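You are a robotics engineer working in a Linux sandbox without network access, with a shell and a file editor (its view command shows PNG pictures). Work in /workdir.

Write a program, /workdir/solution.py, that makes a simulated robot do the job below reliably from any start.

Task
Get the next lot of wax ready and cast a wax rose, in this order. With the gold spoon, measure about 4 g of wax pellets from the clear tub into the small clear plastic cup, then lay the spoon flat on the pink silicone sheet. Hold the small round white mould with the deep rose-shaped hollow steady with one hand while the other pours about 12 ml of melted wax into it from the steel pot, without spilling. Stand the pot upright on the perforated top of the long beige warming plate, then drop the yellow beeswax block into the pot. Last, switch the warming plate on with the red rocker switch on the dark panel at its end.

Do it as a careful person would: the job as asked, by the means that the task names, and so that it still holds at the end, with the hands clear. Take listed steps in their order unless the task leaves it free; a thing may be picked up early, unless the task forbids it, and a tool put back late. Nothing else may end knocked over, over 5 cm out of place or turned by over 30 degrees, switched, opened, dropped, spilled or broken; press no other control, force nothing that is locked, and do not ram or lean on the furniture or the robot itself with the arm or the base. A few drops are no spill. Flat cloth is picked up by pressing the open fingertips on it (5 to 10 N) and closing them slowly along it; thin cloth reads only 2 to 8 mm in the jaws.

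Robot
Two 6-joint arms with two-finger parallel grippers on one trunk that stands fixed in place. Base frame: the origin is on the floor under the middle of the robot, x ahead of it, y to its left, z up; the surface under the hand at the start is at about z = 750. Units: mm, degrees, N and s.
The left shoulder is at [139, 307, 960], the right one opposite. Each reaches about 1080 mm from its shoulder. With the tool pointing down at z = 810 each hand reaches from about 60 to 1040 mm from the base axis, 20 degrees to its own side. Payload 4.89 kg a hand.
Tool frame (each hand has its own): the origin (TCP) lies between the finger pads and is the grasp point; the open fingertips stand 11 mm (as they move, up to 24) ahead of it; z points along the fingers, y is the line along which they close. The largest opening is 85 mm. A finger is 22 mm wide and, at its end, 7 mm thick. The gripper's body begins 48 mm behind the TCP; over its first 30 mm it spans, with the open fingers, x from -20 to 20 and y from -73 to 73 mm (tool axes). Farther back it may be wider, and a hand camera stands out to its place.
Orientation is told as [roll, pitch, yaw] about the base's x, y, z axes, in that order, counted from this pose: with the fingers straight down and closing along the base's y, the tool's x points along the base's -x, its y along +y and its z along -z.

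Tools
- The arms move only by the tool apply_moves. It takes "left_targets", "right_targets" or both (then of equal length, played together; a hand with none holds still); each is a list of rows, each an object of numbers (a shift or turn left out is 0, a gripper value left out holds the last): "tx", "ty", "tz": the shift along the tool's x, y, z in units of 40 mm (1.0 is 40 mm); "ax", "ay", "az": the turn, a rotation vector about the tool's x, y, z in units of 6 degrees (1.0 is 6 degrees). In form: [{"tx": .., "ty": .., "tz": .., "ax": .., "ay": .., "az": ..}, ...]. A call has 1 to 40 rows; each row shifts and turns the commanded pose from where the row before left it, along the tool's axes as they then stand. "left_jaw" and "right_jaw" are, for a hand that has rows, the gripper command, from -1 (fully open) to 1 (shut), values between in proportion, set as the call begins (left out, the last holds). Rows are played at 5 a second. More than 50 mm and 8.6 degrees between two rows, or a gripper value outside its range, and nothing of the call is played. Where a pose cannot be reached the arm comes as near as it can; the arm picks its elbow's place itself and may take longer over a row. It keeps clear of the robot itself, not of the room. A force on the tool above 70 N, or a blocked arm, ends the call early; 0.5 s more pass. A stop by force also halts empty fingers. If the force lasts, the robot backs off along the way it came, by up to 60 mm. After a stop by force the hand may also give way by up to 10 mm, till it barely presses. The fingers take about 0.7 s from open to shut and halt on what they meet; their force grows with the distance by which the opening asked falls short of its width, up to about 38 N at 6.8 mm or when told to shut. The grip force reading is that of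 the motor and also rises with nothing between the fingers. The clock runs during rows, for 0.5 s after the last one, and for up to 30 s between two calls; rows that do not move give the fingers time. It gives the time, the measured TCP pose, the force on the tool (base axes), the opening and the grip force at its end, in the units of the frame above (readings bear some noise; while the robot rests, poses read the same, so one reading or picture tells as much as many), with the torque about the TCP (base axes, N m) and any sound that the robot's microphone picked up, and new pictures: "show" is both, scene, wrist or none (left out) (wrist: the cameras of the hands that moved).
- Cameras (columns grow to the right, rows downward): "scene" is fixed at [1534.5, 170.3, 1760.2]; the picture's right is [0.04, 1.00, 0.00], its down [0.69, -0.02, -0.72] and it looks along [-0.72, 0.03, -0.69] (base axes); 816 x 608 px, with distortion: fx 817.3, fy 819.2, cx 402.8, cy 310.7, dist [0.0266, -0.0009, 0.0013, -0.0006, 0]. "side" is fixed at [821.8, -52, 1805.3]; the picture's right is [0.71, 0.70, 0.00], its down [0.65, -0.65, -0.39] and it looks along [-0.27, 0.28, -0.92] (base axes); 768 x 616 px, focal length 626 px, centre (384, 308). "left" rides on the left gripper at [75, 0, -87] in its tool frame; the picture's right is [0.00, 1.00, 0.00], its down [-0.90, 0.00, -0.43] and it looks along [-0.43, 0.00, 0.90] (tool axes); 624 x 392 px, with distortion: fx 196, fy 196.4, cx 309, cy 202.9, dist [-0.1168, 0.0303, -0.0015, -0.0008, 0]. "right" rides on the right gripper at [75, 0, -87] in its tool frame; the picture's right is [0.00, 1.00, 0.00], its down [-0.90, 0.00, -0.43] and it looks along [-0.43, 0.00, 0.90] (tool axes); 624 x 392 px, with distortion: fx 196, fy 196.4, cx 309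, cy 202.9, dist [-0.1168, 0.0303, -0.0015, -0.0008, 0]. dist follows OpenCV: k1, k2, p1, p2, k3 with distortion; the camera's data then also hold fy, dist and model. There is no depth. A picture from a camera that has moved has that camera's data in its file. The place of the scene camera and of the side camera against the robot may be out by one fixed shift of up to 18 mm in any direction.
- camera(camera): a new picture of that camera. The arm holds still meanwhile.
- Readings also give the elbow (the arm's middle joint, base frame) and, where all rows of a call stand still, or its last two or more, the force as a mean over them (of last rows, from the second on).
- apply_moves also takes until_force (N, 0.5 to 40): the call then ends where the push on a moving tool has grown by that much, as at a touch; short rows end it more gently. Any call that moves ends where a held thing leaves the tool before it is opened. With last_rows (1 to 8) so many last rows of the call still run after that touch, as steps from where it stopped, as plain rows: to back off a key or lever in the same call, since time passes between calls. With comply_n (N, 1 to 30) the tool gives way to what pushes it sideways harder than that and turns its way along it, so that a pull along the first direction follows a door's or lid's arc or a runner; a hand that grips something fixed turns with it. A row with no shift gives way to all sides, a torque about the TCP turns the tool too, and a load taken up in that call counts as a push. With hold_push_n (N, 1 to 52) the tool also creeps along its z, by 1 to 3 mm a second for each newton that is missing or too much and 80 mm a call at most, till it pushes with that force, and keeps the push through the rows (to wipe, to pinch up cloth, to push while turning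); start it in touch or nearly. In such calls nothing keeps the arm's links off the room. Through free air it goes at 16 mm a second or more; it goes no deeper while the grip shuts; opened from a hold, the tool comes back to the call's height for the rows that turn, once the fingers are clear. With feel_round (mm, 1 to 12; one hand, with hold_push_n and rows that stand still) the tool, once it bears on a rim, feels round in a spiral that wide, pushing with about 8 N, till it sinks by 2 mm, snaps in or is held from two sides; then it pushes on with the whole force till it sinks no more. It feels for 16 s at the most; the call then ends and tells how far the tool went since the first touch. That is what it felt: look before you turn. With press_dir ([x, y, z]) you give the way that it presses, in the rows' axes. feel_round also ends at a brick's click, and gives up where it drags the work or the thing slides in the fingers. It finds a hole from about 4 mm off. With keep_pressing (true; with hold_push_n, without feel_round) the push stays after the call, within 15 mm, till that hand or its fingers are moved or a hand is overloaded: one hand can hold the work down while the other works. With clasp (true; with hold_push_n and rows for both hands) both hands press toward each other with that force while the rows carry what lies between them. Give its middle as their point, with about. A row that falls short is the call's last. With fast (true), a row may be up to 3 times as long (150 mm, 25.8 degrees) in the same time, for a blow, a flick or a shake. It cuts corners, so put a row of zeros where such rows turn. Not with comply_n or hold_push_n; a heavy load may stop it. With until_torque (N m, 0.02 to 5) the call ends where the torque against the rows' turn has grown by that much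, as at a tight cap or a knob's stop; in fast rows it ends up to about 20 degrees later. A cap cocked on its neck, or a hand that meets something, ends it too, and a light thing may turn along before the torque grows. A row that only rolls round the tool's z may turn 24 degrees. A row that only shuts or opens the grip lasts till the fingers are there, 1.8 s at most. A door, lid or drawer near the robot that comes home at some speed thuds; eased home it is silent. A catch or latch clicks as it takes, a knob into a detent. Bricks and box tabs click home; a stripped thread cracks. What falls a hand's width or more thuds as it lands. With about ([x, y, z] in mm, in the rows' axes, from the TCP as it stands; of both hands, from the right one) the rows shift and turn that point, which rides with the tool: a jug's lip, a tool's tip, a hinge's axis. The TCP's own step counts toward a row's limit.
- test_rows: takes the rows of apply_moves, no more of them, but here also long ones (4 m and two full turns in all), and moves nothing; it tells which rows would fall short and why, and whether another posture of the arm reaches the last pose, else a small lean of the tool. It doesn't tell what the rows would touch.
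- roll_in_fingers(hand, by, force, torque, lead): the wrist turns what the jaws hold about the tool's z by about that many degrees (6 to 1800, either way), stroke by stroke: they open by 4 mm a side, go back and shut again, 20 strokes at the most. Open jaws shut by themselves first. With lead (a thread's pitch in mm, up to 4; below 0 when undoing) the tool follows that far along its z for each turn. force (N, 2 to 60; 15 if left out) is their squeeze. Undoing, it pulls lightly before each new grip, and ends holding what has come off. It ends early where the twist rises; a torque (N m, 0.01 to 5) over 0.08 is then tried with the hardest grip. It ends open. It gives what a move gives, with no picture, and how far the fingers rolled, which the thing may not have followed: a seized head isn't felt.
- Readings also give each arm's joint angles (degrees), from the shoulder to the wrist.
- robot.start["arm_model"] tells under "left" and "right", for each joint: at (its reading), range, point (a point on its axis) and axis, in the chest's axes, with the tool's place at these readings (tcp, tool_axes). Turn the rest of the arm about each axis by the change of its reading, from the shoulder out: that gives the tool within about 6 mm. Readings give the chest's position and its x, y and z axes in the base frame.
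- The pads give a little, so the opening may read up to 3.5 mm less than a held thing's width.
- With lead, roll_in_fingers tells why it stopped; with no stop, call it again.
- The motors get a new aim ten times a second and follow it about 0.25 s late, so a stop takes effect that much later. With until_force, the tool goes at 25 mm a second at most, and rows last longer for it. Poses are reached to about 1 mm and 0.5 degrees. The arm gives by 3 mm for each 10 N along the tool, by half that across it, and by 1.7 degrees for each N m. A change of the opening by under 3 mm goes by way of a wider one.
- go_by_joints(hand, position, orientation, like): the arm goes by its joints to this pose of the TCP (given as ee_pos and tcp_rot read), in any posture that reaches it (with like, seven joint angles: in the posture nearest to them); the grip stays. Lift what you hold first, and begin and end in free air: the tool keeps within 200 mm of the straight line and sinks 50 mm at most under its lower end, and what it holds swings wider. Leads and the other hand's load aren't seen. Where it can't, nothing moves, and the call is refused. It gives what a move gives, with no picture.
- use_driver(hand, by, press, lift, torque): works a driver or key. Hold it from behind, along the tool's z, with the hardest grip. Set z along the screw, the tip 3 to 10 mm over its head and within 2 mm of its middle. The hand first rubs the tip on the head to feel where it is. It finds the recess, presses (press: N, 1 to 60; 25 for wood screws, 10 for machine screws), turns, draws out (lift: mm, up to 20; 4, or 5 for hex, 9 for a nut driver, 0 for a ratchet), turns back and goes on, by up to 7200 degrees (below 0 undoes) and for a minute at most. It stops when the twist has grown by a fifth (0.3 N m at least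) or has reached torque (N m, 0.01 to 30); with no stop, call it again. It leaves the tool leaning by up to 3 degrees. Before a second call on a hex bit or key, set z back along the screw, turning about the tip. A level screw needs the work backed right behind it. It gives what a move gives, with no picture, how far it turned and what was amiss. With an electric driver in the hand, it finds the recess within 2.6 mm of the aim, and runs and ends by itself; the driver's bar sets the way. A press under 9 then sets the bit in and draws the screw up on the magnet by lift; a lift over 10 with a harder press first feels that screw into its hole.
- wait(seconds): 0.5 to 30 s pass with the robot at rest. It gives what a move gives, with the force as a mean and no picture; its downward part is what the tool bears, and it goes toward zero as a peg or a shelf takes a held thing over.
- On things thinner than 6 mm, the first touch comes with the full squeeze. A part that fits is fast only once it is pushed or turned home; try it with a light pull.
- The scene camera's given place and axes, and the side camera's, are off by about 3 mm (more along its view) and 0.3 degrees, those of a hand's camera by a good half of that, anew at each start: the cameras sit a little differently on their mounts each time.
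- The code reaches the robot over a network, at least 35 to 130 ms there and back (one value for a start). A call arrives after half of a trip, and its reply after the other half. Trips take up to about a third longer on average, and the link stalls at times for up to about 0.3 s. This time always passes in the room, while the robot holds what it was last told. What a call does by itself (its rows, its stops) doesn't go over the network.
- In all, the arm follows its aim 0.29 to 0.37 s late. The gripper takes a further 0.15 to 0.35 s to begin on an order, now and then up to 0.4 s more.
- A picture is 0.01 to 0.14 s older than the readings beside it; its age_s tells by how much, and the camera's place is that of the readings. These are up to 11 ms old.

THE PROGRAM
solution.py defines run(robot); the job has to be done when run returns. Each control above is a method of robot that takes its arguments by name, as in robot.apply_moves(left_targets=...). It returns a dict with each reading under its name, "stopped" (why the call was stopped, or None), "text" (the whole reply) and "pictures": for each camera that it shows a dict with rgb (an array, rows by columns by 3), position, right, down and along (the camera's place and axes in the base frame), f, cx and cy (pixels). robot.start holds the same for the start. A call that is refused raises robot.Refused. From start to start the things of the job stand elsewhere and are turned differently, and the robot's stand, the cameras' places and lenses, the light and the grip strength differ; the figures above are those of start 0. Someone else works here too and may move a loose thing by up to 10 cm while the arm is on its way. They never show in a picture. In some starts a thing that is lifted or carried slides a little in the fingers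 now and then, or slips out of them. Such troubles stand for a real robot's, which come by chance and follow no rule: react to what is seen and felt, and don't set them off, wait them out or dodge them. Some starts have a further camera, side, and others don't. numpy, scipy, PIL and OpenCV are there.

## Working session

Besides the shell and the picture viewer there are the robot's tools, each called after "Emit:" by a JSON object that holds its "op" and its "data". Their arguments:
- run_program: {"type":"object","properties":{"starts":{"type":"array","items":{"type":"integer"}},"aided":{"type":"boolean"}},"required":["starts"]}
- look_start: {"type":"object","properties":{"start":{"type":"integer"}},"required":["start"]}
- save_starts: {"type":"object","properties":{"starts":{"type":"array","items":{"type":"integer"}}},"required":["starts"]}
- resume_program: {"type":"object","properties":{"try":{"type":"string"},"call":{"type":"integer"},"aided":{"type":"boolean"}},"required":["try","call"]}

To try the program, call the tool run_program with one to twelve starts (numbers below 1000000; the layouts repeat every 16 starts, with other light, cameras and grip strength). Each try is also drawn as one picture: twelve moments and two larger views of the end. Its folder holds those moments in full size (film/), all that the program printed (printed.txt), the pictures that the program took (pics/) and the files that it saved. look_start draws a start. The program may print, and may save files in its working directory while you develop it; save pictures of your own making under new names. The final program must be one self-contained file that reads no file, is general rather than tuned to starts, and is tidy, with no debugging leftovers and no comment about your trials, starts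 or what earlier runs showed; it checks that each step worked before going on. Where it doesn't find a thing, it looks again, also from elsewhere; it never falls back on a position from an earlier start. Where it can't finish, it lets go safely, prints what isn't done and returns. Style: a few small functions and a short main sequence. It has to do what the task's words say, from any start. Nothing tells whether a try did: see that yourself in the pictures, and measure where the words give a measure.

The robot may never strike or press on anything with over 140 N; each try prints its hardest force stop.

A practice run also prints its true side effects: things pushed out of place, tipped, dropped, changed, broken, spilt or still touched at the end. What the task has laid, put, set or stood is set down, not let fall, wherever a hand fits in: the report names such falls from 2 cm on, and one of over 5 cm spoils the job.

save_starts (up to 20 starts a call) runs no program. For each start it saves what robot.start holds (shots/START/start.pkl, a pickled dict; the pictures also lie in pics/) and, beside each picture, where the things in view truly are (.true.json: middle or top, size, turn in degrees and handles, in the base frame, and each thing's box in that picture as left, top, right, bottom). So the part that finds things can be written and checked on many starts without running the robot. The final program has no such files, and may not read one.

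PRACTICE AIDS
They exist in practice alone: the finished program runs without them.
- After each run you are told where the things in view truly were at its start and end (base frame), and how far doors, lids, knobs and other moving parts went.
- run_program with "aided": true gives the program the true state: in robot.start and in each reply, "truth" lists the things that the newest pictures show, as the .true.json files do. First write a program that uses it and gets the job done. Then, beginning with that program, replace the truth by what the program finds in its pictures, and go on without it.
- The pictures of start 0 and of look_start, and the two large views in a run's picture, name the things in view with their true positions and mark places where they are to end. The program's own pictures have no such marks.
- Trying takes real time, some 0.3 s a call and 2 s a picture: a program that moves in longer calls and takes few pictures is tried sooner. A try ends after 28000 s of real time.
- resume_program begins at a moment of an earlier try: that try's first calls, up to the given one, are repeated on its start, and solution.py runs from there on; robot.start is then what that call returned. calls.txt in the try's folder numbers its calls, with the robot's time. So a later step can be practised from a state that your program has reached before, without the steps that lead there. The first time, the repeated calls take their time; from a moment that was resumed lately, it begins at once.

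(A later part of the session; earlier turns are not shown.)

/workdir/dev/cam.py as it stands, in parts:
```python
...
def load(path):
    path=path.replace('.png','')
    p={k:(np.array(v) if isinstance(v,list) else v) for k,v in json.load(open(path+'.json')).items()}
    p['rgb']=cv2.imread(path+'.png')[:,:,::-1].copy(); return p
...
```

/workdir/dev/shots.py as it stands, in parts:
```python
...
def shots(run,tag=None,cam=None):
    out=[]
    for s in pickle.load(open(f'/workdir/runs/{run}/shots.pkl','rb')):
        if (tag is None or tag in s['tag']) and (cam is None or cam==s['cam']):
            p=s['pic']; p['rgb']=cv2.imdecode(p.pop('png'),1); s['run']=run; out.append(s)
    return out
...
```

Emit:
{"op": "run_program", "data": {"starts": [1,3,5,6,12,14]}}

```text
start 1: the program ran to its end; ended at 263 s after 98 calls; force stops 0; side effects: none; picture: runs/030_start1/film.png
truly, at the start (base frame, mm): gold wax spoon middle [407.0, 460.0, 753.0], turned 149.0 degrees; tub of wax pellets middle [585.0, 543.0, 785.0], turned 124.0 degrees; small weighing cup middle [380.0, 225.0, 773.0], turned 115.0 degrees; pink silicone mould sheet middle [850.0, 475.0, 754.0], turned -89.0 degrees; steel melting pot middle [470.0, -83.0, 788.0], turned -90.0 degrees; white rose mould middle [627.0, -298.0, 768.0], turned -108.0 degrees; warming plate top top [777.0, 247.0, 859.0], turned -90.0 degrees; yellow beeswax block middle [489.0, 193.0, 758.0], turned 85.0 degrees; red warming plate switch middle [837.0, 412.0, 781.0], turned to -10.0 degrees (shut -10.0, open 10.0); warming plate minus key middle [727.0, 407.0, 781.0], slid to -0.0 (shut 0.0, open 2.0); fan button middle [804.0, 41.0, 779.0], slid to -0.0 (shut 0.0, open 2.0); warming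 plate plus key middle [752.0, 408.0, 781.0], slid to -0.0 (shut 0.0, open 2.0); blue hand fan middle [825.0, 47.0, 768.0], turned -74.0 degrees; warming plate cord middle [699.0, -240.0, 757.0]; white wax petal middle [741.0, 621.0, 771.0], turned -73.0 degrees
truly, at the end (base frame, mm): gold wax spoon middle [407.0, 460.0, 753.0], turned 149.0 degrees; tub of wax pellets middle [585.0, 543.0, 785.0], turned 124.0 degrees; small weighing cup middle [380.0, 225.0, 773.0], turned 115.0 degrees; pink silicone mould sheet middle [850.0, 475.0, 754.0], turned -89.0 degrees; steel melting pot middle [762.0, 201.0, 897.0], turned -129.0 degrees; white rose mould middle [627.0, -298.0, 768.0], turned -108.0 degrees; warming plate top top [777.0, 247.0, 859.0], turned -90.0 degrees; yellow beeswax block middle [489.0, 193.0, 758.0], turned 85.0 degrees; red warming plate switch middle [837.0, 412.0, 781.0], turned to -10.0 degrees (shut -10.0, open 10.0); warming plate minus key middle [727.0, 407.0, 781.0], slid to -0.0 (shut 0.0, open 2.0); warming plate plus key middle [752.0, 408.0, 781.0], slid to -0.0 (shut 0.0, open 2.0); warming plate plug middle [773.0, -558.0, 807.0], turned -90.0 degrees; dial middle [800.0, -390.0, 798.0], turned to 0.0 degrees (shut 0.0, open 355.0); warming plate cord middle [699.0, -240.0, 757.0]; warming plate middle [788.0, 263.0, 804.0], turned -88.0 degrees; kitchen timer middle [800.0, -390.0, 767.0], turned -90.0 degrees
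truly, parts that move: red warming plate switch turns from -10 (shut) to 10 (open) degrees: -10 at the start, -10 to -10 on the way, -10 at the end; warming plate minus key slides from 0 (shut) to 2 (open) mm: -0 at the start, -0 to -0 on the way, -0 at the end; fan button slides from 0 (shut) to 2 (open) mm: -0 at the start, -0 to -0 on the way, -0 at the end; warming plate plus key slides from 0 (shut) to 2 (open) mm: -0 at the start, -0 to -0 on the way, -0 at the end; dial turns from 0 (shut) to 355 (open) degrees: 0 at the start, 0 to 0 on the way, 0 at the end; ring clamp screw turns from 0 (shut) to 360 (open) degrees: 0 at the start, 0 to 0 on the way, 0 at the end; microscope carriage slides from 0 (shut) to 85 (open) mm: 0.1 at the start, 0.1 to 0.1 on the way, 0.1 at the end; top drawer unit drawer slides from 0 (shut) to 535 (open) mm: 0 at the start, 0 to 0 on the way, 0 at the end
11.3 ml of wax are in the mould
re-read at 62: 10.686046511627909

start 3: the program ran to its end; ended at 915 s after 271 calls; force stops 0; side effects: none; picture: runs/030_start3/film.png
truly, at the start (base frame, mm): gold wax spoon middle [386.0, 268.0, 753.0], turned 47.0 degrees; tub of wax pellets middle [433.0, 557.0, 785.0], turned -58.0 degrees; small weighing cup middle [585.0, 162.0, 773.0], turned 107.0 degrees; pink silicone mould sheet middle [850.0, 525.0, 754.0], turned -89.0 degrees; steel melting pot middle [553.0, -52.0, 788.0], turned -96.0 degrees; white rose mould middle [450.0, -280.0, 768.0], turned -144.0 degrees; warming plate top top [777.0, 297.0, 859.0], turned -90.0 degrees; yellow beeswax block middle [379.0, 80.0, 758.0], turned -103.0 degrees; warming plate middle [788.0, 313.0, 804.0], turned -88.0 degrees; white wax petal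 middle [741.0, 671.0, 771.0], turned -73.0 degrees; white petal veiner middle [741.0, 671.0, 760.0], turned -73.0 degrees; orange modelling tool middle [817.0, 638.0, 760.0], turned -132.0 degrees; warming plate cord middle [699.0, -190.0, 757.0]; hot plate knob middle [785.0, 738.0, 773.0], turned to 0.0 degrees (shut 0.0, open 240.0); fan button middle [804.0, 91.0, 779.0], slid to -0.0 (shut 0.0, open 2.0); blue hand fan middle [825.0, 97.0, 768.0], turned -74.0 degrees
truly, at the end (base frame, mm): gold wax spoon middle [386.0, 268.0, 753.0], turned 47.0 degrees; tub of wax pellets middle [433.0, 557.0, 785.0], turned -58.0 degrees; small weighing cup middle [585.0, 162.0, 773.0], turned 107.0 degrees; pink silicone mould sheet middle [850.0, 525.0, 754.0], turned -89.0 degrees; steel melting pot middle [623.0, -339.0, 788.0], turned -95.0 degrees; white rose mould middle [449.0, -280.0, 768.0], turned -144.0 degrees; warming plate top top [777.0, 297.0, 859.0], turned -90.0 degrees; yellow beeswax block middle [379.0, 80.0, 758.0], turned -103.0 degrees; warming plate plug middle [773.0, -508.0, 807.0], turned -90.0 degrees; warming plate middle [788.0, 313.0, 804.0], turned -88.0 degrees; dial middle [800.0, -340.0, 798.0], turned to 0.0 degrees (shut 0.0, open 355.0)
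truly, parts that move: hot plate knob turns from 0 (shut) to 240 (open) degrees: 0 at the start, 0 to 0 on the way, 0 at the end; fan button slides from 0 (shut) to 2 (open) mm: -0 at the start, -0 to -0 on the way, -0 at the end; dial turns from 0 (shut) to 355 (open) degrees: 0 at the start, 0 to 0 on the way, 0 at the end; ring clamp screw turns from 0 (shut) to 360 (open) degrees: 0 at the start, 0 to 0 on the way, 0 at the end; microscope carriage slides from 0 (shut) to 85 (open) mm: 0.1 at the start, 0.1 to 0.1 on the way, 0.1 at the end; sprung tweezer leaf turns from 0 (shut) to 6 (open) degrees: -0 at the start, -0 to -0 on the way, -0 at the end; fan rotor turns from 0 (shut) to 360 (open) degrees: 0 at the start, 0 to 0 on the way, 0 at the end; top drawer unit drawer slides from 0 (shut) to 535 (open) mm: 0 at the start, 0 to 0 on the way, 0 at the end
cast_twice: the mould does not stay put
cast_twice: the mould does not stay put
cast_twice: the mould does not stay put
cast_twice: too little wax runs from the pot
cast_twice: too little wax runs from the pot
Not done: cast; stand

start 5: the program ran to its end; ended at 684 s after 178 calls; force stops 0; side effects: none; picture: runs/030_start5/film.png
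truly, at the start (base frame, mm): gold wax spoon middle [548.0, 517.0, 753.0], turned 42.0 degrees; tub of wax pellets middle [557.0, 308.0, 785.0], turned -74.0 degrees; small weighing cup middle [508.0, 184.0, 773.0], turned -155.0 degrees; pink silicone mould sheet middle [850.0, 475.0, 754.0], turned -89.0 degrees; steel melting pot middle [500.0, -90.0, 788.0], turned -90.0 degrees; white rose mould middle [364.0, -251.0, 768.0], turned -128.0 degrees; warming plate top top [777.0, 247.0, 859.0], turned -90.0 degrees; yellow beeswax block middle [366.0, 108.0, 758.0], turned -130.0 degrees; red warming plate switch middle [837.0, 412.0, 781.0], turned to -10.0 degrees (shut -10.0, open 10.0); fan button middle [804.0, 41.0, 779.0], slid to -0.0 (shut 0.0, open 2.0); blue hand fan middle [825.0, 47.0, 768.0], turned -74.0 degrees; warming plate cord middle [699.0, -240.0, 757.0]
truly, at the end (base frame, mm): gold wax spoon middle [548.0, 517.0, 753.0], turned 42.0 degrees; tub of wax pellets middle [557.0, 308.0, 785.0], turned -74.0 degrees; small weighing cup middle [508.0, 184.0, 773.0], turned -155.0 degrees; pink silicone mould sheet middle [850.0, 475.0, 754.0], turned -89.0 degrees; steel melting pot middle [515.0, -263.0, 788.0], turned 62.0 degrees; white rose mould middle [364.0, -251.0, 768.0], turned -128.0 degrees; warming plate top top [777.0, 247.0, 859.0], turned -90.0 degrees; yellow beeswax block middle [366.0, 108.0, 758.0], turned -130.0 degrees; red warming plate switch middle [837.0, 412.0, 781.0], turned to -10.0 degrees (shut -10.0, open 10.0); warming plate plug middle [773.0, -558.0, 807.0], turned -90.0 degrees; dial middle [800.0, -390.0, 798.0], turned to 0.0 degrees (shut 0.0, open 355.0); warming plate cord middle [699.0, -240.0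, 757.0]; warming plate middle [788.0, 263.0, 804.0], turned -88.0 degrees; kitchen timer middle [800.0, -390.0, 767.0], turned -90.0 degrees
truly, parts that move: red warming plate switch turns from -10 (shut) to 10 (open) degrees: -10 at the start, -10 to -10 on the way, -10 at the end; fan button slides from 0 (shut) to 2 (open) mm: -0 at the start, -0 to -0 on the way, -0 at the end; dial turns from 0 (shut) to 355 (open) degrees: 0 at the start, 0 to 0 on the way, 0 at the end; ring clamp screw turns from 0 (shut) to 360 (open) degrees: 0 at the start, 0 to 0 on the way, 0 at the end; microscope carriage slides from 0 (shut) to 85 (open) mm: 0.1 at the start, 0.1 to 0.1 on the way, 0.1 at the end; sprung tweezer leaf turns from 0 (shut) to 6 (open) degrees: -0 at the start, -0 to -0 on the way, -0 at the end; fan rotor turns from 0 (shut) to 360 (open) degrees: 0 at the start, 0 to 0 on the way, 0 at the end; top drawer unit drawer slides from 0 (shut) to 535 (open) mm: 0 at the start, 0 to 0 on the way, 0 at the end
cast_twice: the mould does not stay put
cast_twice: the mould does not stay put
cast_twice: the mould does not stay put
cast_twice: the mould does not stay put
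cast_twice: the mould does not stay put
Not done: cast; stand

start 6: the program ran to its end; ended at 267 s after 92 calls; force stops 0; side effects: none; picture: runs/030_start6/film.png
truly, at the start (base frame, mm): gold wax spoon middle [349.0, 208.0, 753.0], turned 91.0 degrees; tub of wax pellets middle [533.0, 591.0, 785.0], turned -13.0 degrees; small weighing cup middle [623.0, 143.0, 773.0], turned -114.0 degrees; pink silicone mould sheet middle [850.0, 525.0, 754.0], turned -89.0 degrees; steel melting pot middle [505.0, -38.0, 788.0], turned -180.0 degrees; white rose mould middle [614.0, -264.0, 768.0], turned -58.0 degrees; warming plate top top [777.0, 297.0, 859.0], turned -90.0 degrees; yellow beeswax block middle [509.0, 221.0, 758.0], turned -104.0 degrees; red warming plate switch middle [837.0, 462.0, 781.0], turned to -10.0 degrees (shut -10.0, open 10.0); white wax petal middle [741.0, 671.0, 771.0], turned -73.0 degrees; white petal veiner middle [741.0, 671.0, 760.0], turned -73.0 degrees
truly, at the end (base frame, mm): gold wax spoon middle [349.0, 208.0, 753.0], turned 91.0 degrees; tub of wax pellets middle [533.0, 591.0, 785.0], turned -13.0 degrees; small weighing cup middle [623.0, 143.0, 773.0], turned -114.0 degrees; pink silicone mould sheet middle [850.0, 525.0, 754.0], turned -89.0 degrees; steel melting pot middle [760.0, 253.0, 897.0], turned -126.0 degrees; white rose mould middle [615.0, -264.0, 768.0], turned -57.0 degrees; warming plate top top [777.0, 297.0, 859.0], turned -90.0 degrees; yellow beeswax block middle [509.0, 221.0, 758.0], turned -104.0 degrees; red warming plate switch middle [837.0, 462.0, 781.0], turned to -10.0 degrees (shut -10.0, open 10.0); warming plate plug middle [773.0, -508.0, 807.0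], turned -90.0 degrees; warming plate middle [788.0, 313.0, 804.0], turned -88.0 degrees; dial middle [800.0, -340.0, 798.0], turned to 0.0 degrees (shut 0.0, open 355.0)
truly, parts that move: red warming plate switch turns from -10 (shut) to 10 (open) degrees: -10 at the start, -10 to -10 on the way, -10 at the end; fan button slides from 0 (shut) to 2 (open) mm: -0 at the start, -0 to -0 on the way, -0 at the end; dial turns from 0 (shut) to 355 (open) degrees: 0 at the start, 0 to 0 on the way, 0 at the end; ring clamp screw turns from 0 (shut) to 360 (open) degrees: 0 at the start, 0 to 0 on the way, 0 at the end; microscope carriage slides from 0 (shut) to 85 (open) mm: 0.1 at the start, 0.1 to 0.1 on the way, 0.1 at the end; sprung tweezer leaf turns from 0 (shut) to 6 (open) degrees: -0 at the start, -0 to -0 on the way, -0 at the end; fan rotor turns from 0 (shut) to 360 (open) degrees: 0 at the start, 0 to 0 on the way, 0 at the end; wick case lid turns from 0 (shut) to 125 (open) degrees: -0 at the start, -0 to -0 on the way, -0 at the end
11.3 ml of wax are in the mould
re-read at 62: 11.325581395348838

start 12: the program ran to its end; ended at 275 s after 103 calls; force stops 0; side effects: none; picture: runs/030_start12/film.png
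truly, at the start (base frame, mm): gold wax spoon middle [444.0, 347.0, 753.0], turned -67.0 degrees; tub of wax pellets middle [524.0, 500.0, 785.0], turned 176.0 degrees; small weighing cup middle [607.0, 274.0, 773.0], turned 130.0 degrees; pink silicone mould sheet middle [850.0, 475.0, 754.0], turned -89.0 degrees; steel melting pot middle [495.0, -47.0, 788.0], turned -21.0 degrees; white rose mould middle [474.0, -329.0, 768.0], turned -98.0 degrees; warming plate top top [777.0, 247.0, 859.0], turned -90.0 degrees; yellow beeswax block middle [356.0, 132.0, 758.0], turned 26.0 degrees; warming plate cord middle [699.0, -240.0, 757.0]; fan button middle [804.0, 41.0, 779.0], slid to -0.0 (shut 0.0, open 2.0); blue hand fan middle [825.0, 47.0, 768.0], turned -74.0 degrees; white wax petal middle [741.0, 621.0, 771.0], turned -73.0 degrees; warming plate middle [788.0, 263.0, 804.0], turned -88.0 degrees
truly, at the end (base frame, mm): gold wax spoon middle [444.0, 347.0, 753.0], turned -67.0 degrees; tub of wax pellets middle [524.0, 500.0, 785.0], turned 176.0 degrees; small weighing cup middle [607.0, 274.0, 773.0], turned 130.0 degrees; pink silicone mould sheet middle [850.0, 475.0, 754.0], turned -89.0 degrees; steel melting pot middle [775.0, 204.0, 897.0], turned -108.0 degrees; white rose mould middle [473.0, -329.0, 768.0], turned -99.0 degrees; warming plate top top [777.0, 247.0, 859.0], turned -90.0 degrees; yellow beeswax block middle [356.0, 132.0, 758.0], turned 26.0 degrees; warming plate plug middle [773.0, -558.0, 807.0], turned -90.0 degrees; dial middle [800.0, -390.0, 798.0], turned to 0.0 degrees (shut 0.0, open 355.0); warming plate cord middle [699.0, -240.0, 757.0]; warming plate middle [788.0, 263.0, 804.0], turned -88.0 degrees; kitchen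 timer middle [800.0, -390.0, 767.0], turned -90.0 degrees
truly, parts that move: fan button slides from 0 (shut) to 2 (open) mm: -0 at the start, -0 to -0 on the way, -0 at the end; dial turns from 0 (shut) to 355 (open) degrees: 0 at the start, 0 to 0 on the way, 0 at the end; ring clamp screw turns from 0 (shut) to 360 (open) degrees: 0 at the start, 0 to 0 on the way, 0 at the end; microscope carriage slides from 0 (shut) to 85 (open) mm: 0.1 at the start, 0.1 to 0.1 on the way, 0.1 at the end; sprung tweezer leaf turns from 0 (shut) to 6 (open) degrees: -0 at the start, -0 to -0 on the way, -0 at the end; fan rotor turns from 0 (shut) to 360 (open) degrees: 0 at the start, 0 to 0 on the way, 0 at the end; wick case lid turns from 0 (shut) to 125 (open) degrees: -0 at the start, -0 to -0 on the way, -0 at the end; top drawer unit drawer slides from 0 (shut) to 535 (open) mm: 0 at the start, 0 to 0 on the way, 0 at the end
11.3 ml of wax are in the mould
re-read at 62: 10.366279069767444

start 14: the program ran to its end; ended at 230 s after 89 calls; force stops 0; side effects: none; picture: runs/030_start14/film.png
truly, at the start (base frame, mm): gold wax spoon middle [447.0, 224.0, 753.0], turned 164.0 degrees; tub of wax pellets middle [473.0, 437.0, 785.0], turned -160.0 degrees; small weighing cup middle [652.0, 90.0, 773.0], turned -159.0 degrees; pink silicone mould sheet middle [900.0, 475.0, 754.0], turned -89.0 degrees; steel melting pot middle [479.0, -221.0, 788.0], turned -80.0 degrees; white rose mould middle [673.0, -76.0, 768.0], turned 9.0 degrees; warming plate top top [827.0, 247.0, 859.0], turned -90.0 degrees; yellow beeswax block middle [451.0, 90.0, 758.0], turned 68.0 degrees; warming plate cord middle [749.0, -240.0, 757.0]; warming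 plate middle [838.0, 263.0, 804.0], turned -88.0 degrees; white wax petal middle [791.0, 621.0, 771.0], turned -73.0 degrees; white petal veiner middle [791.0, 621.0, 760.0], turned -73.0 degrees; fan button middle [854.0, 41.0, 779.0], slid to -0.0 (shut 0.0, open 2.0)
truly, at the end (base frame, mm): gold wax spoon middle [447.0, 224.0, 753.0], turned 164.0 degrees; tub of wax pellets middle [473.0, 437.0, 785.0], turned -160.0 degrees; small weighing cup middle [652.0, 90.0, 773.0], turned -159.0 degrees; pink silicone mould sheet middle [900.0, 475.0, 754.0], turned -89.0 degrees; steel melting pot middle [806.0, 217.0, 897.0], turned -138.0 degrees; white rose mould middle [674.0, -77.0, 768.0], turned 10.0 degrees; warming plate top top [827.0, 247.0, 859.0], turned -90.0 degrees; yellow beeswax block middle [451.0, 90.0, 758.0], turned 68.0 degrees
truly, parts that move: fan button slides from 0 (shut) to 2 (open) mm: -0 at the start, -0 to -0 on the way, -0 at the end; dial turns from 0 (shut) to 355 (open) degrees: 0 at the start, 0 to 0 on the way, 0 at the end; ring clamp screw turns from 0 (shut) to 360 (open) degrees: 0 at the start, 0 to 0 on the way, 0 at the end; microscope carriage slides from 0 (shut) to 85 (open) mm: 0.1 at the start, 0.1 to 0.1 on the way, 0.1 at the end; sprung tweezer leaf turns from 0 (shut) to 6 (open) degrees: -0 at the start, -0 to -0 on the way, -0 at the end; fan rotor turns from 0 (shut) to 360 (open) degrees: 0 at the start, 0 to 0 on the way, 0 at the end; wick case lid turns from 0 (shut) to 125 (open) degrees: -0 at the start, -0 to -0 on the way, -0 at the end
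11.6 ml of wax are in the mould
re-read at 62: 11.005813953488374
```

```bash
cd /workdir && for s in 3 5; do echo == $s; grep -n '>>' runs/030_start$s/log.txt | head -60 | cut -c1-140; done; for s in 1 6 12 14; do echo == $s;  grep '>> \(wax\|pour\|find_close mould\|FAIL\)' runs/030_start$s/log.txt | cut -c1-100; done
```

```text
== 3
14:>> find_close pot [555.42, -11.41, 750.0] -96 moved 3.0
20:>> pot_in_hand 13.17 [-0.34, -0.15, -0.88]
26:>> find_close mould NONE
30:>> find_close mould [449.65, -280.56, 750.0] 60 moved 1.0
35:>> find_close mould NONE
39:>> find_close mould [448.8, -280.5, 750.0] 60 moved 1.0
44:>> find_close mould NONE
48:>> find_close mould [449.64, -280.16, 750.0] 60 moved 1.0
53:>> find_close mould NONE
57:>> find_close mould [449.29, -279.75, 750.0] 60 moved 1.0
58:>> FAILED the mould does not stay put
61:>> pot_in_hand 2.86 [1.17, 0.56, -1.06]
67:>> find_close mould NONE
72:>> find_close mould [449.13, -281.33, 750.0] 60 moved 2.0
77:>> find_close mould NONE
82:>> find_close mould [448.7, -281.4, 750.0] 60 moved 0.0
87:>> find_close mould NONE
92:>> find_close mould [448.8, -281.0, 750.0] 60 moved 0.0
97:>> find_close mould NONE
102:>> find_close mould [448.58, -280.9, 750.0] 60 moved 0.0
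103:>> FAILED the mould does not stay put
106:>> pot_in_hand 2.28 [1.88, 1.07, -0.87]
112:>> find_close mould NONE
117:>> find_close mould [448.4, -280.4, 750.0] 60 moved 1.0
122:>> find_close mould NONE
127:>> find_close mould [448.6, -280.7, 750.0] 60 moved 0.0
132:>> find_close mould NONE
137:>> find_close mould [448.48, -280.68, 750.0] 60 moved 0.0
142:>> find_close mould NONE
147:>> find_close mould [448.54, -280.9, 750.0] 60 moved 0.0
148:>> FAILED the mould does not stay put
151:>> pot_in_hand 1.71 [2.5, 1.79, -0.68]
157:>> find_close mould NONE
162:>> find_close mould [448.66, -281.4, 750.0] 60 moved 1.0
167:>> find_close mould [448.68, -279.76, 750.0] 60 moved 2.0
172:>> wax_cast 0.0 [448.29, -279.92]
175:>> pot_in_hand 0.83 [2.59, 2.09, -0.59]
178:>> pot_in_hand 1.13 [2.41, 1.6, -0.21]
182:>> pour_once 110 -1 52.0
184:>> wax_cast 0.0 [448.41, -279.93]
187:>> pot_in_hand 1.32 [2.66, 2.22, -0.63]
190:>> pot_in_hand 2.1 [2.1, 1.5, 0.15]
194:>> pour_once 110 -1 53.2
196:>> wax_cast 2.57 [448.33, -279.91]
199:>> pot_in_hand 1.31 [2.77, 2.25, -0.36]
202:>> pot_in_hand 1.42 [2.19, 2.3, -0.01]
206:>> pour_once 110 -1 54.34
208:>> wax_cast 6.54 [448.37, -279.91]
211:>> pot_in_hand 1.91 [2.55, 2.68, -0.25]
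214:>> pot_in_hand 1.5 [2.3, 1.89, -0.2]
218:>> pour_once 110 -1 54.3
220:>> wax_cast 6.76 [448.34, -279.92]
223:>> pot_in_hand 2.22 [2.66, 2.5, -0.53]
226:>> pot_in_hand 2.09 [2.29, 1.79, -0.03]
230:>> pour_once 110 -1 55.5
232:>> wax_cast 7.2 [448.37, -279.91]
235:>> pot_in_hand 2.78 [2.9, 3.02, -0.49]
238:>> pot_in_hand 2.18 [2.5, 2.01, -0.14]
242:>> pour_once 110 -1 56.7
244:>> wax_cast 6.98 [448.37, -279.9]
== 5
14:>> find_close pot [500.98, -50.12, 750.0] -90 moved 4.0
20:>> pot_in_hand 17.26 [-0.15, -0.47, 0.48]
25:>> find_close mould NONE
29:>> find_close mould [365.9, -248.8, 750.0] 3 moved 5.0
34:>> find_close mould NONE
38:>> find_close mould [366.31, -248.39, 750.0] 3 moved 1.0
43:>> find_close mould NONE
47:>> find_close mould [366.3, -248.39, 750.0] 3 moved 0.0
52:>> find_close mould NONE
56:>> find_close mould [366.0, -248.49, 750.0] 3 moved 0.0
57:>> FAILED the mould does not stay put
60:>> pot_in_hand 1.19 [0.3, -0.34, 0.35]
66:>> find_close mould NONE
70:>> find_close mould [366.05, -248.69, 750.0] 3 moved 0.0
75:>> find_close mould NONE
79:>> find_close mould [366.57, -248.8, 750.0] 3 moved 1.0
84:>> find_close mould NONE
88:>> find_close mould [365.55, -248.6, 750.0] 3 moved 1.0
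93:>> find_close mould NONE
97:>> find_close mould [365.49, -248.4, 750.0] 3 moved 0.0
98:>> FAILED the mould does not stay put
101:>> pot_in_hand 0.91 [0.04, -0.01, 0.24]
107:>> find_close mould NONE
111:>> find_close mould [365.8, -248.19, 750.0] 3 moved 0.0
116:>> find_close mould NONE
120:>> find_close mould [365.7, -249.25, 750.0] 3 moved 1.0
125:>> find_close mould NONE
129:>> find_close mould [365.8, -248.2, 750.0] 3 moved 1.0
134:>> find_close mould NONE
138:>> find_close mould [365.7, -249.45, 750.0] 3 moved 1.0
139:>> FAILED the mould does not stay put
142:>> pot_in_hand 1.46 [0.03, 0.55, 0.03]
148:>> find_close mould NONE
152:>> find_close mould [366.16, -248.64, 750.0] 3 moved 1.0
157:>> find_close mould NONE
161:>> find_close mould [366.16, -248.3, 750.0] 3 moved 0.0
166:>> find_close mould NONE
170:>> find_close mould [366.0, -248.3, 750.0] 3 moved 0.0
175:>> find_close mould NONE
179:>> find_close mould [366.66, -248.69, 750.0] 3 moved 1.0
180:>> FAILED the mould does not stay put
183:>> pot_in_hand 0.62 [-0.12, 0.66, 0.08]
189:>> find_close mould NONE
193:>> find_close mould [366.0, -248.58, 750.0] 3 moved 1.0
198:>> find_close mould NONE
202:>> find_close mould [365.7, -249.0, 750.0] 3 moved 1.0
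207:>> find_close mould NONE
211:>> find_close mould [366.1, -249.0, 750.0] 3 moved 0.0
216:>> find_close mould NONE
220:>> find_close mould [365.8, -248.7, 750.0] 3 moved 0.0
221:>> FAILED the mould does not stay put
== 1
>> find_close mould [628.49, -297.17, 750.0] 24 moved 8.0
>> wax_cast 0.0 [628.15, -297.92]
>> pour_once 30 1 52.0
>> wax_cast 0.0 [628.15, -297.85]
>> pour_once 30 1 53.2
>> wax_cast 2.78 [628.16, -297.9]
>> pour_once 30 1 54.24
>> wax_cast 5.43 [628.14, -297.95]
>> pour_once 30 1 55.19
>> wax_cast 7.87 [628.14, -297.92]
>> pour_once 30 1 55.43
>> wax_cast 10.05 [628.14, -297.95]
>> pour_once 30 1 55.06
>> wax_cast 11.33 [628.16, -297.97]
>> find_close mould [629.25, -296.65, 750.0] 21 moved 2.0
>> wax_cast 10.69 [627.72, -298.21]
== 6
>> find_close mould [614.76, -261.22, 750.0] 0 moved 4.0
>> wax_cast 0.0 [614.29, -259.7]
>> pour_once 260 -1 52.0
>> wax_cast 1.35 [614.23, -259.79]
>> pour_once 260 -1 53.2
>> wax_cast 2.39 [614.22, -259.88]
>> pour_once 260 -1 54.4
>> wax_cast 6.76 [614.24, -259.89]
>> pour_once 260 -1 54.11
>> wax_cast 7.87 [614.28, -259.84]
>> pour_once 260 -1 54.97
>> wax_cast 11.33 [614.27, -259.85]
>> find_close mould [614.46, -264.41, 750.0] 0 moved 5.0
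>> wax_cast 11.33 [615.59, -265.78]
== 12
>> find_close mould [473.96, -330.21, 750.0] 33 moved 3.0
>> wax_cast 0.0 [473.39, -330.72]
>> pour_once 40 1 52.0
>> wax_cast 0.0 [473.37, -330.56]
>> pour_once 40 1 53.2
>> wax_cast 3.0 [473.36, -330.68]
>> pour_once 40 1 54.13
>> wax_cast 6.1 [473.4, -330.56]
>> pour_once 40 1 54.66
>> wax_cast 9.41 [473.4, -330.66]
>> pour_once 40 1 53.98
>> wax_cast 11.33 [473.42, -330.65]
>> find_close mould [473.06, -330.3, 750.0] 33 moved 1.0
>> wax_cast 10.37 [472.79, -330.68]
== 14
>> find_close mould [673.84, -75.18, 750.0] -3 moved 3.0
>> wax_cast 0.0 [672.9, -77.44]
>> pour_once 20 1 52.0
>> wax_cast 0.0 [672.81, -77.49]
>> pour_once 20 1 53.2
>> wax_cast 2.22 [672.82, -77.49]
>> pour_once 20 1 54.4
>> wax_cast 6.32 [672.81, -77.49]
>> pour_once 20 1 54.38
>> wax_cast 7.65 [672.91, -77.49]
>> pour_once 20 1 55.21
>> wax_cast 11.65 [672.85, -77.46]
>> find_close mould [674.52, -75.8, 750.0] -3 moved 2.0
>> wax_cast 11.01 [672.51, -78.55]
```

```bash
cd /workdir && cat dev/D.py | head -40; python - <<'E'
import pickle,cv2,numpy as np
def im(s): return cv2.imdecode(s['pic']['png'],1)
S3=pickle.load(open('runs/030_start3/shots.pkl','rb')); S5=pickle.load(open('runs/030_start5/shots.pkl','rb'))
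a=[s for s in S3 if 'hold_mould' in s['tag']][0]; b=[s for s in S5 if 'hold_mould' in s['tag']][0]
w=[s for s in S3 if 'wax_cast' in s['tag']]
print(len(w))
top=np.hstack([im(a),im(b)])
crops=[cv2.resize(im(s)[200:330,245:375],(312,312),interpolation=cv2.INTER_CUBIC) for s in (w[2],w[3],w[5],w[-1])]
cv2.imwrite('/tmp/v.png',np.vstack([top,np.hstack(crops)]))
E
```

```text
from dev.S import *
def alltruth(S):
    T={}
    for s in S:
        for k,v in s['truth'].items(): T.setdefault(k,v)
    return T
def offn(p,X): d=np.asarray(X)[:3]-p['position']; return np.degrees(np.arctan2(norm(d[:2]),-d[2]))
16
```

View /tmp/v.png

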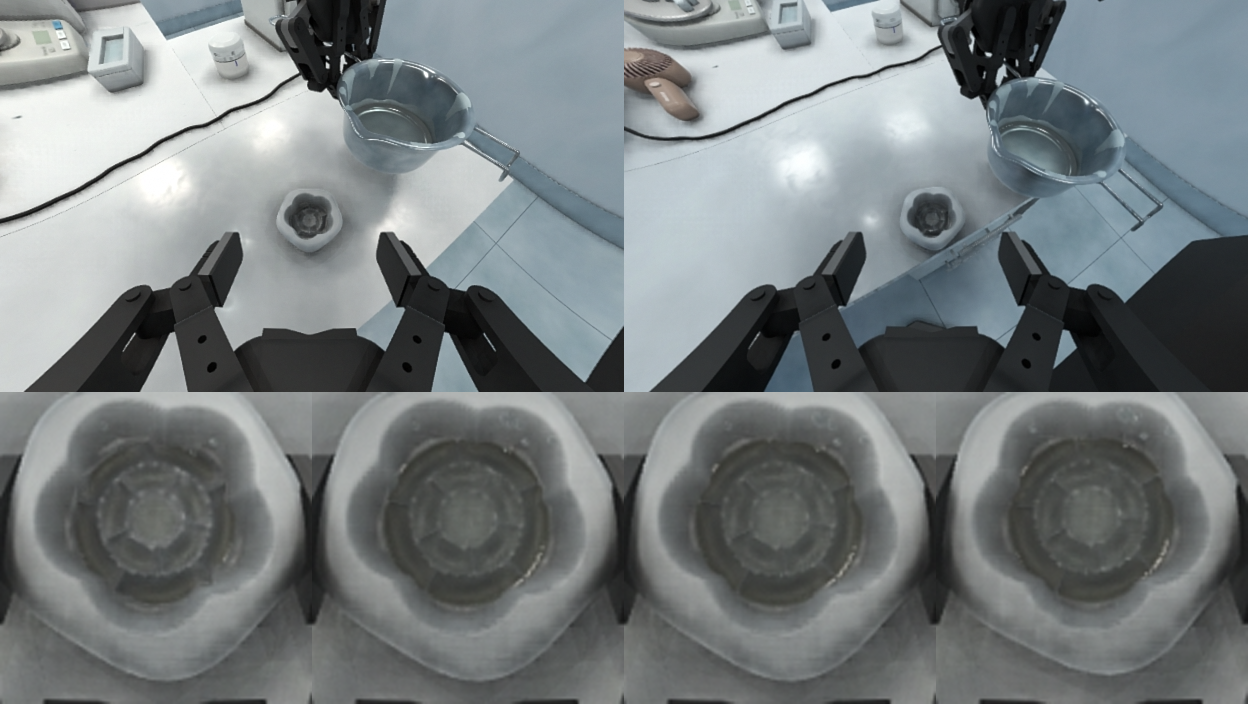

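```bash
cd /workdir && sed -n '165,330p' runs/030_start3/log.txt | grep -v 'look\|check_pot' | cut -c1-200 | head -110; ls runs/030_start3/film
```

```text
131 556.7 attempt/works/cast_twice/cast_rose/hold_mould/travel l 25 [472.5, -232.4, 861.1] [0.4, 50.0, 65.2] F [0.5, -0.6, 0.1] w 85.1 0.1 
>> find_close mould [448.68, -279.76, 750.0] 60 moved 2.0
133 559.3 attempt/works/cast_twice/cast_rose/hold_mould l 4 [469.6, -238.0, 813.1] [0.3, 50.1, 65.1] F [-0.1, -0.7, -0.8] w 85.1 0.1 
134 562.4 attempt/works/cast_twice/cast_rose/hold_mould l 6 [451.1, -277.0, 774.4] [0.3, 50.1, 65.1] F [0.6, 0.0, -0.5] w 85.1 0.1 
135 565.0 attempt/works/cast_twice/cast_rose/hold_mould l 7 [451.0, -276.9, 774.4] [0.2, 50.2, 65.0] F [0.2, 0.8, 0.7] w 65.5 25.2 
>> wax_cast 0.0 [448.29, -279.92]
137 567.1 attempt/works/cast_twice/cast_rose/pour_once r 1 [422.9, -429.8, 834.2] [-2.6, 14.7, -160.2] F [0.1, 0.6, -1.2] w 33.5 24.7 
>> pot_in_hand 0.83 [2.59, 2.09, -0.59]
139 572.7 attempt/works/cast_twice/cast_rose/pour_once r 15 [399.7, -361.3, 840.1] [40.3, 10.7, -150.1] F [-0.3, 0.1, -1.6] w 33.5 24.5 
>> pot_in_hand 1.13 [2.41, 1.6, -0.21]
141 577.2 attempt/works/cast_twice/cast_rose/pour_once r 10 [398.8, -360.0, 843.3] [44.4, 10.3, -149.3] F [-0.2, 0.3, -2.1] w 33.5 24.5 
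142 580.6 attempt/works/cast_twice/cast_rose/pour_once r 13 [398.9, -361.9, 840.4] [40.6, 10.9, -150.1] F [-0.3, 0.0, -1.9] w 33.5 24.9 
143 584.4 attempt/works/cast_twice/cast_rose/pour_once r 15 [423.5, -429.4, 834.8] [-2.4, 14.8, -159.9] F [0.1, -0.5, -1.9] w 33.5 24.5 
>> pour_once 110 -1 52.0
>> wax_cast 0.0 [448.41, -279.93]
145 586.5 attempt/works/cast_twice/cast_rose/pour_once r 1 [423.4, -429.6, 834.0] [-2.4, 14.8, -159.9] F [0.2, 0.2, -2.2] w 33.5 24.7 
>> pot_in_hand 1.32 [2.66, 2.22, -0.63]
147 591.8 attempt/works/cast_twice/cast_rose/pour_once r 15 [400.4, -361.9, 839.9] [40.0, 10.7, -150.4] F [0.7, 0.0, -2.3] w 33.5 24.7 
>> pot_in_hand 2.1 [2.1, 1.5, 0.15]
149 596.6 attempt/works/cast_twice/cast_rose/pour_once r 11 [399.3, -359.7, 842.6] [45.6, 10.0, -149.3] F [-0.2, -0.3, -2.1] w 33.5 24.5 
150 600.2 attempt/works/cast_twice/cast_rose/pour_once r 14 [399.7, -362.4, 840.7] [40.3, 11.0, -150.1] F [-0.4, -0.4, -0.7] w 33.5 24.6 
151 604.0 attempt/works/cast_twice/cast_rose/pour_once r 15 [424.7, -429.6, 834.7] [-2.6, 14.7, -159.9] F [-0.5, -0.4, -2.4] w 33.5 24.7 
>> pour_once 110 -1 53.2
>> wax_cast 2.57 [448.33, -279.91]
153 606.2 attempt/works/cast_twice/cast_rose/pour_once r 1 [423.9, -429.3, 834.1] [-2.5, 14.7, -159.8] F [-0.2, 0.7, -2.1] w 33.5 24.2 
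>> pot_in_hand 1.31 [2.77, 2.25, -0.36]
155 611.8 attempt/works/cast_twice/cast_rose/pour_once r 15 [399.9, -361.8, 840.3] [40.1, 10.8, -150.3] F [0.3, -0.7, -2.1] w 33.5 24.2 
>> pot_in_hand 1.42 [2.19, 2.3, -0.01]
157 616.7 attempt/works/cast_twice/cast_rose/pour_once r 12 [398.2, -359.7, 844.3] [46.9, 9.6, -149.0] F [0.2, -0.2, -2.4] w 33.5 23.6 
158 620.3 attempt/works/cast_twice/cast_rose/pour_once r 14 [399.6, -362.5, 840.2] [40.4, 11.1, -150.2] F [0.3, 0.0, -1.4] w 33.5 24.8 
159 624.1 attempt/works/cast_twice/cast_rose/pour_once r 15 [424.6, -429.6, 834.5] [-2.4, 14.7, -159.8] F [-0.2, 0.2, -2.7] w 33.5 24.3 
>> pour_once 110 -1 54.34
>> wax_cast 6.54 [448.37, -279.91]
161 626.2 attempt/works/cast_twice/cast_rose/pour_once r 1 [423.5, -429.3, 834.1] [-2.4, 14.7, -159.8] F [0.4, -0.2, -2.9] w 33.5 24.6 
>> pot_in_hand 1.91 [2.55, 2.68, -0.25]
163 631.9 attempt/works/cast_twice/cast_rose/pour_once r 15 [399.6, -362.4, 841.1] [40.3, 10.9, -149.9] F [0.5, -0.1, -1.9] w 33.5 24.4 
>> pot_in_hand 1.5 [2.3, 1.89, -0.2]
165 636.8 attempt/works/cast_twice/cast_rose/pour_once r 12 [397.5, -360.2, 844.2] [46.4, 9.7, -148.8] F [0.8, 0.6, -1.1] w 33.5 24.0 
166 640.4 attempt/works/cast_twice/cast_rose/pour_once r 14 [400.2, -362.2, 840.7] [40.3, 10.8, -149.9] F [-0.8, -0.5, -1.9] w 33.5 24.4 
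167 644.2 attempt/works/cast_twice/cast_rose/pour_once r 15 [424.5, -429.5, 833.9] [-2.6, 14.7, -160.3] F [-0.5, -0.2, -2.2] w 33.5 24.4 
>> pour_once 110 -1 54.3
>> wax_cast 6.76 [448.34, -279.92]
169 646.3 attempt/works/cast_twice/cast_rose/pour_once r 1 [424.5, -429.5, 833.9] [-2.6, 14.7, -160.3] F [-0.8, -0.3, -0.9] w 33.5 24.6 
>> pot_in_hand 2.22 [2.66, 2.5, -0.53]
171 651.8 attempt/works/cast_twice/cast_rose/pour_once r 15 [399.2, -362.1, 840.3] [40.2, 11.0, -150.1] F [-0.3, -0.4, -2.6] w 33.5 23.9 
>> pot_in_hand 2.09 [2.29, 1.79, -0.03]
173 656.9 attempt/works/cast_twice/cast_rose/pour_once r 13 [398.0, -360.1, 844.4] [47.9, 9.4, -148.7] F [-0.1, 0.0, -1.8] w 33.5 23.8 
174 660.7 attempt/works/cast_twice/cast_rose/pour_once r 15 [398.6, -361.8, 840.2] [40.4, 10.9, -150.1] F [-0.1, 0.6, -2.4] w 33.5 23.9 
175 664.5 attempt/works/cast_twice/cast_rose/pour_once r 15 [423.9, -429.3, 834.6] [-2.6, 14.6, -159.9] F [0.1, 0.0, -2.9] w 33.5 24.1 
>> pour_once 110 -1 55.5
>> wax_cast 7.2 [448.37, -279.91]
177 666.5 attempt/works/cast_twice/cast_rose/pour_once r 1 [423.9, -429.3, 834.6] [-2.5, 14.6, -159.9] F [-0.1, -0.9, -1.8] w 33.5 23.9 
>> pot_in_hand 2.78 [2.9, 3.02, -0.49]
179 672.1 attempt/works/cast_twice/cast_rose/pour_once r 15 [399.3, -363.2, 841.2] [40.3, 10.8, -150.0] F [0.3, -1.1, -1.5] w 33.5 23.9 
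>> pot_in_hand 2.18 [2.5, 2.01, -0.14]
181 677.3 attempt/works/cast_twice/cast_rose/pour_once r 13 [397.4, -357.4, 845.7] [49.1, 9.2, -148.5] F [-0.4, 0.4, -1.7] w 33.5 23.6 
182 681.1 attempt/works/cast_twice/cast_rose/pour_once r 15 [399.2, -362.5, 840.0] [40.4, 10.9, -150.0] F [0.6, -0.2, -2.2] w 33.1 23.9 
183 685.0 attempt/works/cast_twice/cast_rose/pour_once r 15 [424.4, -428.7, 834.7] [-2.7, 14.8, -160.2] F [-0.2, 1.0, -1.9] w 33.1 23.9 
>> pour_once 110 -1 56.7
>> wax_cast 6.98 [448.37, -279.9]
185 687.1 attempt/works/cast_twice/cast_rose/pour_once r 1 [424.5, -429.2, 833.9] [-2.8, 14.8, -160.2] F [0.3, 0.4, -2.8] w 33.1 23.7 
>> pot_in_hand 2.97 [2.73, 3.04, -0.31]
187 692.6 attempt/works/cast_twice/cast_rose/pour_once r 15 [400.7, -362.6, 840.3] [40.4, 11.1, -150.0] F [-0.6, 0.0, -2.2] w 33.1 23.5 
>> pot_in_hand 2.29 [2.05, 2.46, 0.27]
189 697.7 attempt/works/cast_twice/cast_rose/pour_once r 14 [398.0, -358.0, 845.9] [50.1, 9.0, -148.3] F [0.4, -0.1, -3.3] w 33.1 23.8 
190 701.6 attempt/works/cast_twice/cast_rose/pour_once r 16 [399.4, -361.4, 839.8] [40.4, 10.6, -150.0] F [-0.9, 0.0, -1.7] w 33.1 24.0 
191 705.4 attempt/works/cast_twice/cast_rose/pour_once r 15 [423.5, -427.9, 835.1] [-2.6, 14.8, -160.3] F [-0.6, 0.2, -2.2] w 33.1 24.0 
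>> pour_once 110 -1 57.9
>> wax_cast 6.98 [448.39, -279.9]
193 707.5 attempt/works/cast_twice/cast_rose/pour_once r 1 [424.2, -429.3, 833.5] [-2.6, 14.6, -159.7] F [-0.3, -0.2, -1.8] w 33.1 23.7 
>> pot_in_hand 3.83 [3.04, 3.4, -0.46]
195 712.9 attempt/works/cast_twice/cast_rose/pour_once r 15 [401.2, -362.2, 840.1] [40.1, 11.1, -150.0] F [0.7, 0.3, -2.1] w 33.1 23.3 
>> pot_in_hand 2.69 [2.23, 2.41, 0.21]
197 718.2 attempt/works/cast_twice/cast_rose/pour_once r 15 [397.4, -357.1, 847.0] [51.3, 8.9, -148.1] F [-0.5, 1.0, -1.8] w 33.1 23.7 
198 722.3 attempt/works/cast_twice/cast_rose/pour_once r 17 [399.1, -363.0, 841.0] [40.5, 11.0, -150.0] F [0.7, -0.2, -2.0] w 33.1 23.6 
199 726.1 attempt/works/cast_twice/cast_rose/pour_once r 15 [423.9, -429.4, 834.2] [-2.3, 14.9, -159.8] F [-0.3, 0.0, -1.9] w 33.1 23.3 
>> pour_once 110 -1 59.1
>> wax_cast 6.98 [448.39, -279.91]
>> FAILED too little wax runs from the pot
201 728.9 attempt/works/withdraw r 4 [424.7, -429.3, 863.5] [-2.4, 14.6, -159.8] F [0.9, 0.1, -1.6] w 33.1 23.5 
202 731.2 attempt/works/withdraw l 5 [451.1, -276.9, 774.4] [0.2, 50.1, 65.0] F [0.7, -0.8, 0.2] w 85.2 0.0 
203 733.4 attempt/works/withdraw l 7 [471.5, -231.6, 861.5] [0.2, 50.1, 65.0] F [1.0, -0.7, 0.7] w 85.2 0.0 
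>> pot_in_hand 3.8 [2.99, 3.21, -0.48]
205 736.2 attempt/works/cast_twice/cast_rose/take_pot r 1 [425.7, -429.9, 865.0] [-3.1, 13.0, -160.0] F [-0.3, -0.1, -1.7] w 33.1 23.6 
206 742.0 attempt/works/cast_twice/cast_rose/hold_mould/park/travel l 25 [478.6, 418.8, 1080.0] [0.2, -0.1, 0.3] F [-0.4, 0.6, 0.4] w 85.2 0.0 
207 744.3 attempt/works/cast_twice/cast_rose/hold_mould/travel r 5 [449.2, -430.8, 833.3] [-3.1, 13.1, -150.1] F [-1.1, 0.3, -2.2] w 33.1 23.4 
208 750.1 attempt/works/cast_twice/cast_rose/hold_mould/travel l 25 [474.6, -233.4, 861.3] [0.2, 49.8, 60.1] F [-0.3, 0.0, -0.9] w 85.2 0.0 
>> find_close mould [448.56, -279.86, 750.0] 60 moved 0.0
210 752.9 attempt/works/cast_twice/cast_rose/hold_mould l 4 [472.0, -240.7, 814.6] [0.1, 49.9, 60.1] F [0.7, 0.1, 0.4] w 85.2 0.1 
211 756.0 attempt/works/cast_twice/cast_rose/hold_mould l 6 [451.3, -276.1, 775.2] [0.1, 49.9, 60.2] F [0.7, -0.8, -0.2] w 85.2 0.0 
212 758.8 attempt/works/cast_twice/cast_rose/hold_mould l 7 [451.4, -276.2, 775.3] [0.0, 49.9, 60.1] F [0.2, -0.2, -0.1] w 66.1 25.1 
>> wax_cast 6.98 [448.21, -279.87]
214 760.9 attempt/works/cast_twice/cast_rose/pour_once r 1 [448.6, -432.0, 833.8] [-3.1, 13.1, -150.1] F [-0.5, 0.2, -2.0] w 33.1 23.6 
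>> pot_in_hand 0.76 [2.75, 3.42, -0.26]
216 766.7 attempt/works/cast_twice/cast_rose/pour_once r 15 [413.6, -370.5, 840.5] [39.8, 10.0, -141.4] F [0.4, -0.8, -2.2] w 33.1 24.1 
>> pot_in_hand 1.13 [2.91, 3.14, -0.8]
218 771.4 attempt/works/cast_twice/cast_rose/pour_once r 11 [412.3, -368.0, 843.6] [45.4, 9.2, -140.4] F [-0.2, 0.0, -2.0] w 33.1 23.9 
219 775.0 attempt/works/cast_twice/cast_rose/pour_once r 14 [412.7, -370.1, 840.0] [39.8, 10.2, -141.4] F [-0.6, -0.2, -1.6] w 33.1 23.7 
220 778.8 attempt/works/cast_twice/cast_rose/pour_once r 15 [448.6, -431.7, 834.3] [-3.1, 13.2, -150.2] F [-0.1, -0.2, -1.6] w 33.1 24.0 
>> pour_once 120 -1 53.4
>> wax_cast 6.76 [448.2, -279.87]
222 780.9 attempt/works/cast_twice/cast_rose/pour_once r 1 [449.5, -431.5, 834.1] [-3.0, 13.2, -150.2] F [0.0, -0.1, -2.6] w 33.1 23.1 
>> pot_in_hand 1.0 [3.17, 3.93, -0.45]
224 786.4 attempt/works/cast_twice/cast_rose/pour_once r 15 [412.3, -370.8, 839.7] [39.7, 10.1, -141.3] F [-0.3, 0.9, -2.3] w 33.1 23.6 
>> pot_in_hand 1.0 [2.57, 3.23, -0.48]
226 791.6 attempt/works/cast_twice/cast_rose/pour_once r 12 [411.8, -366.5, 844.3] [46.3, 8.9, -140.2] F [0.0, 0.3, -1.5] w 33.1 23.3 
227 795.2 attempt/works/cast_twice/cast_rose/pour_once r 14 [413.3, -369.6, 839.7] [39.7, 10.1, -141.2] F [-0.5, 0.2, -2.1] w 33.1 23.4 
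228 799.0 attempt/works/cast_twice/cast_rose/pour_once r 15 [447.4, -432.2, 833.9] [-3.1, 13.5, -150.2] F [1.4, 0.1, -1.7] w 33.1 23.1 
>> pour_once 120 -1 54.6
>> wax_cast 6.76 [448.2, -279.8]
00_0s.png
01_34s.png
02_77s.png
03_106s.png
04_149s.png
05_198s.png
06_293s.png
07_375s.png
08_475s.png
09_593s.png
10_816s.png
11_915s.png
```

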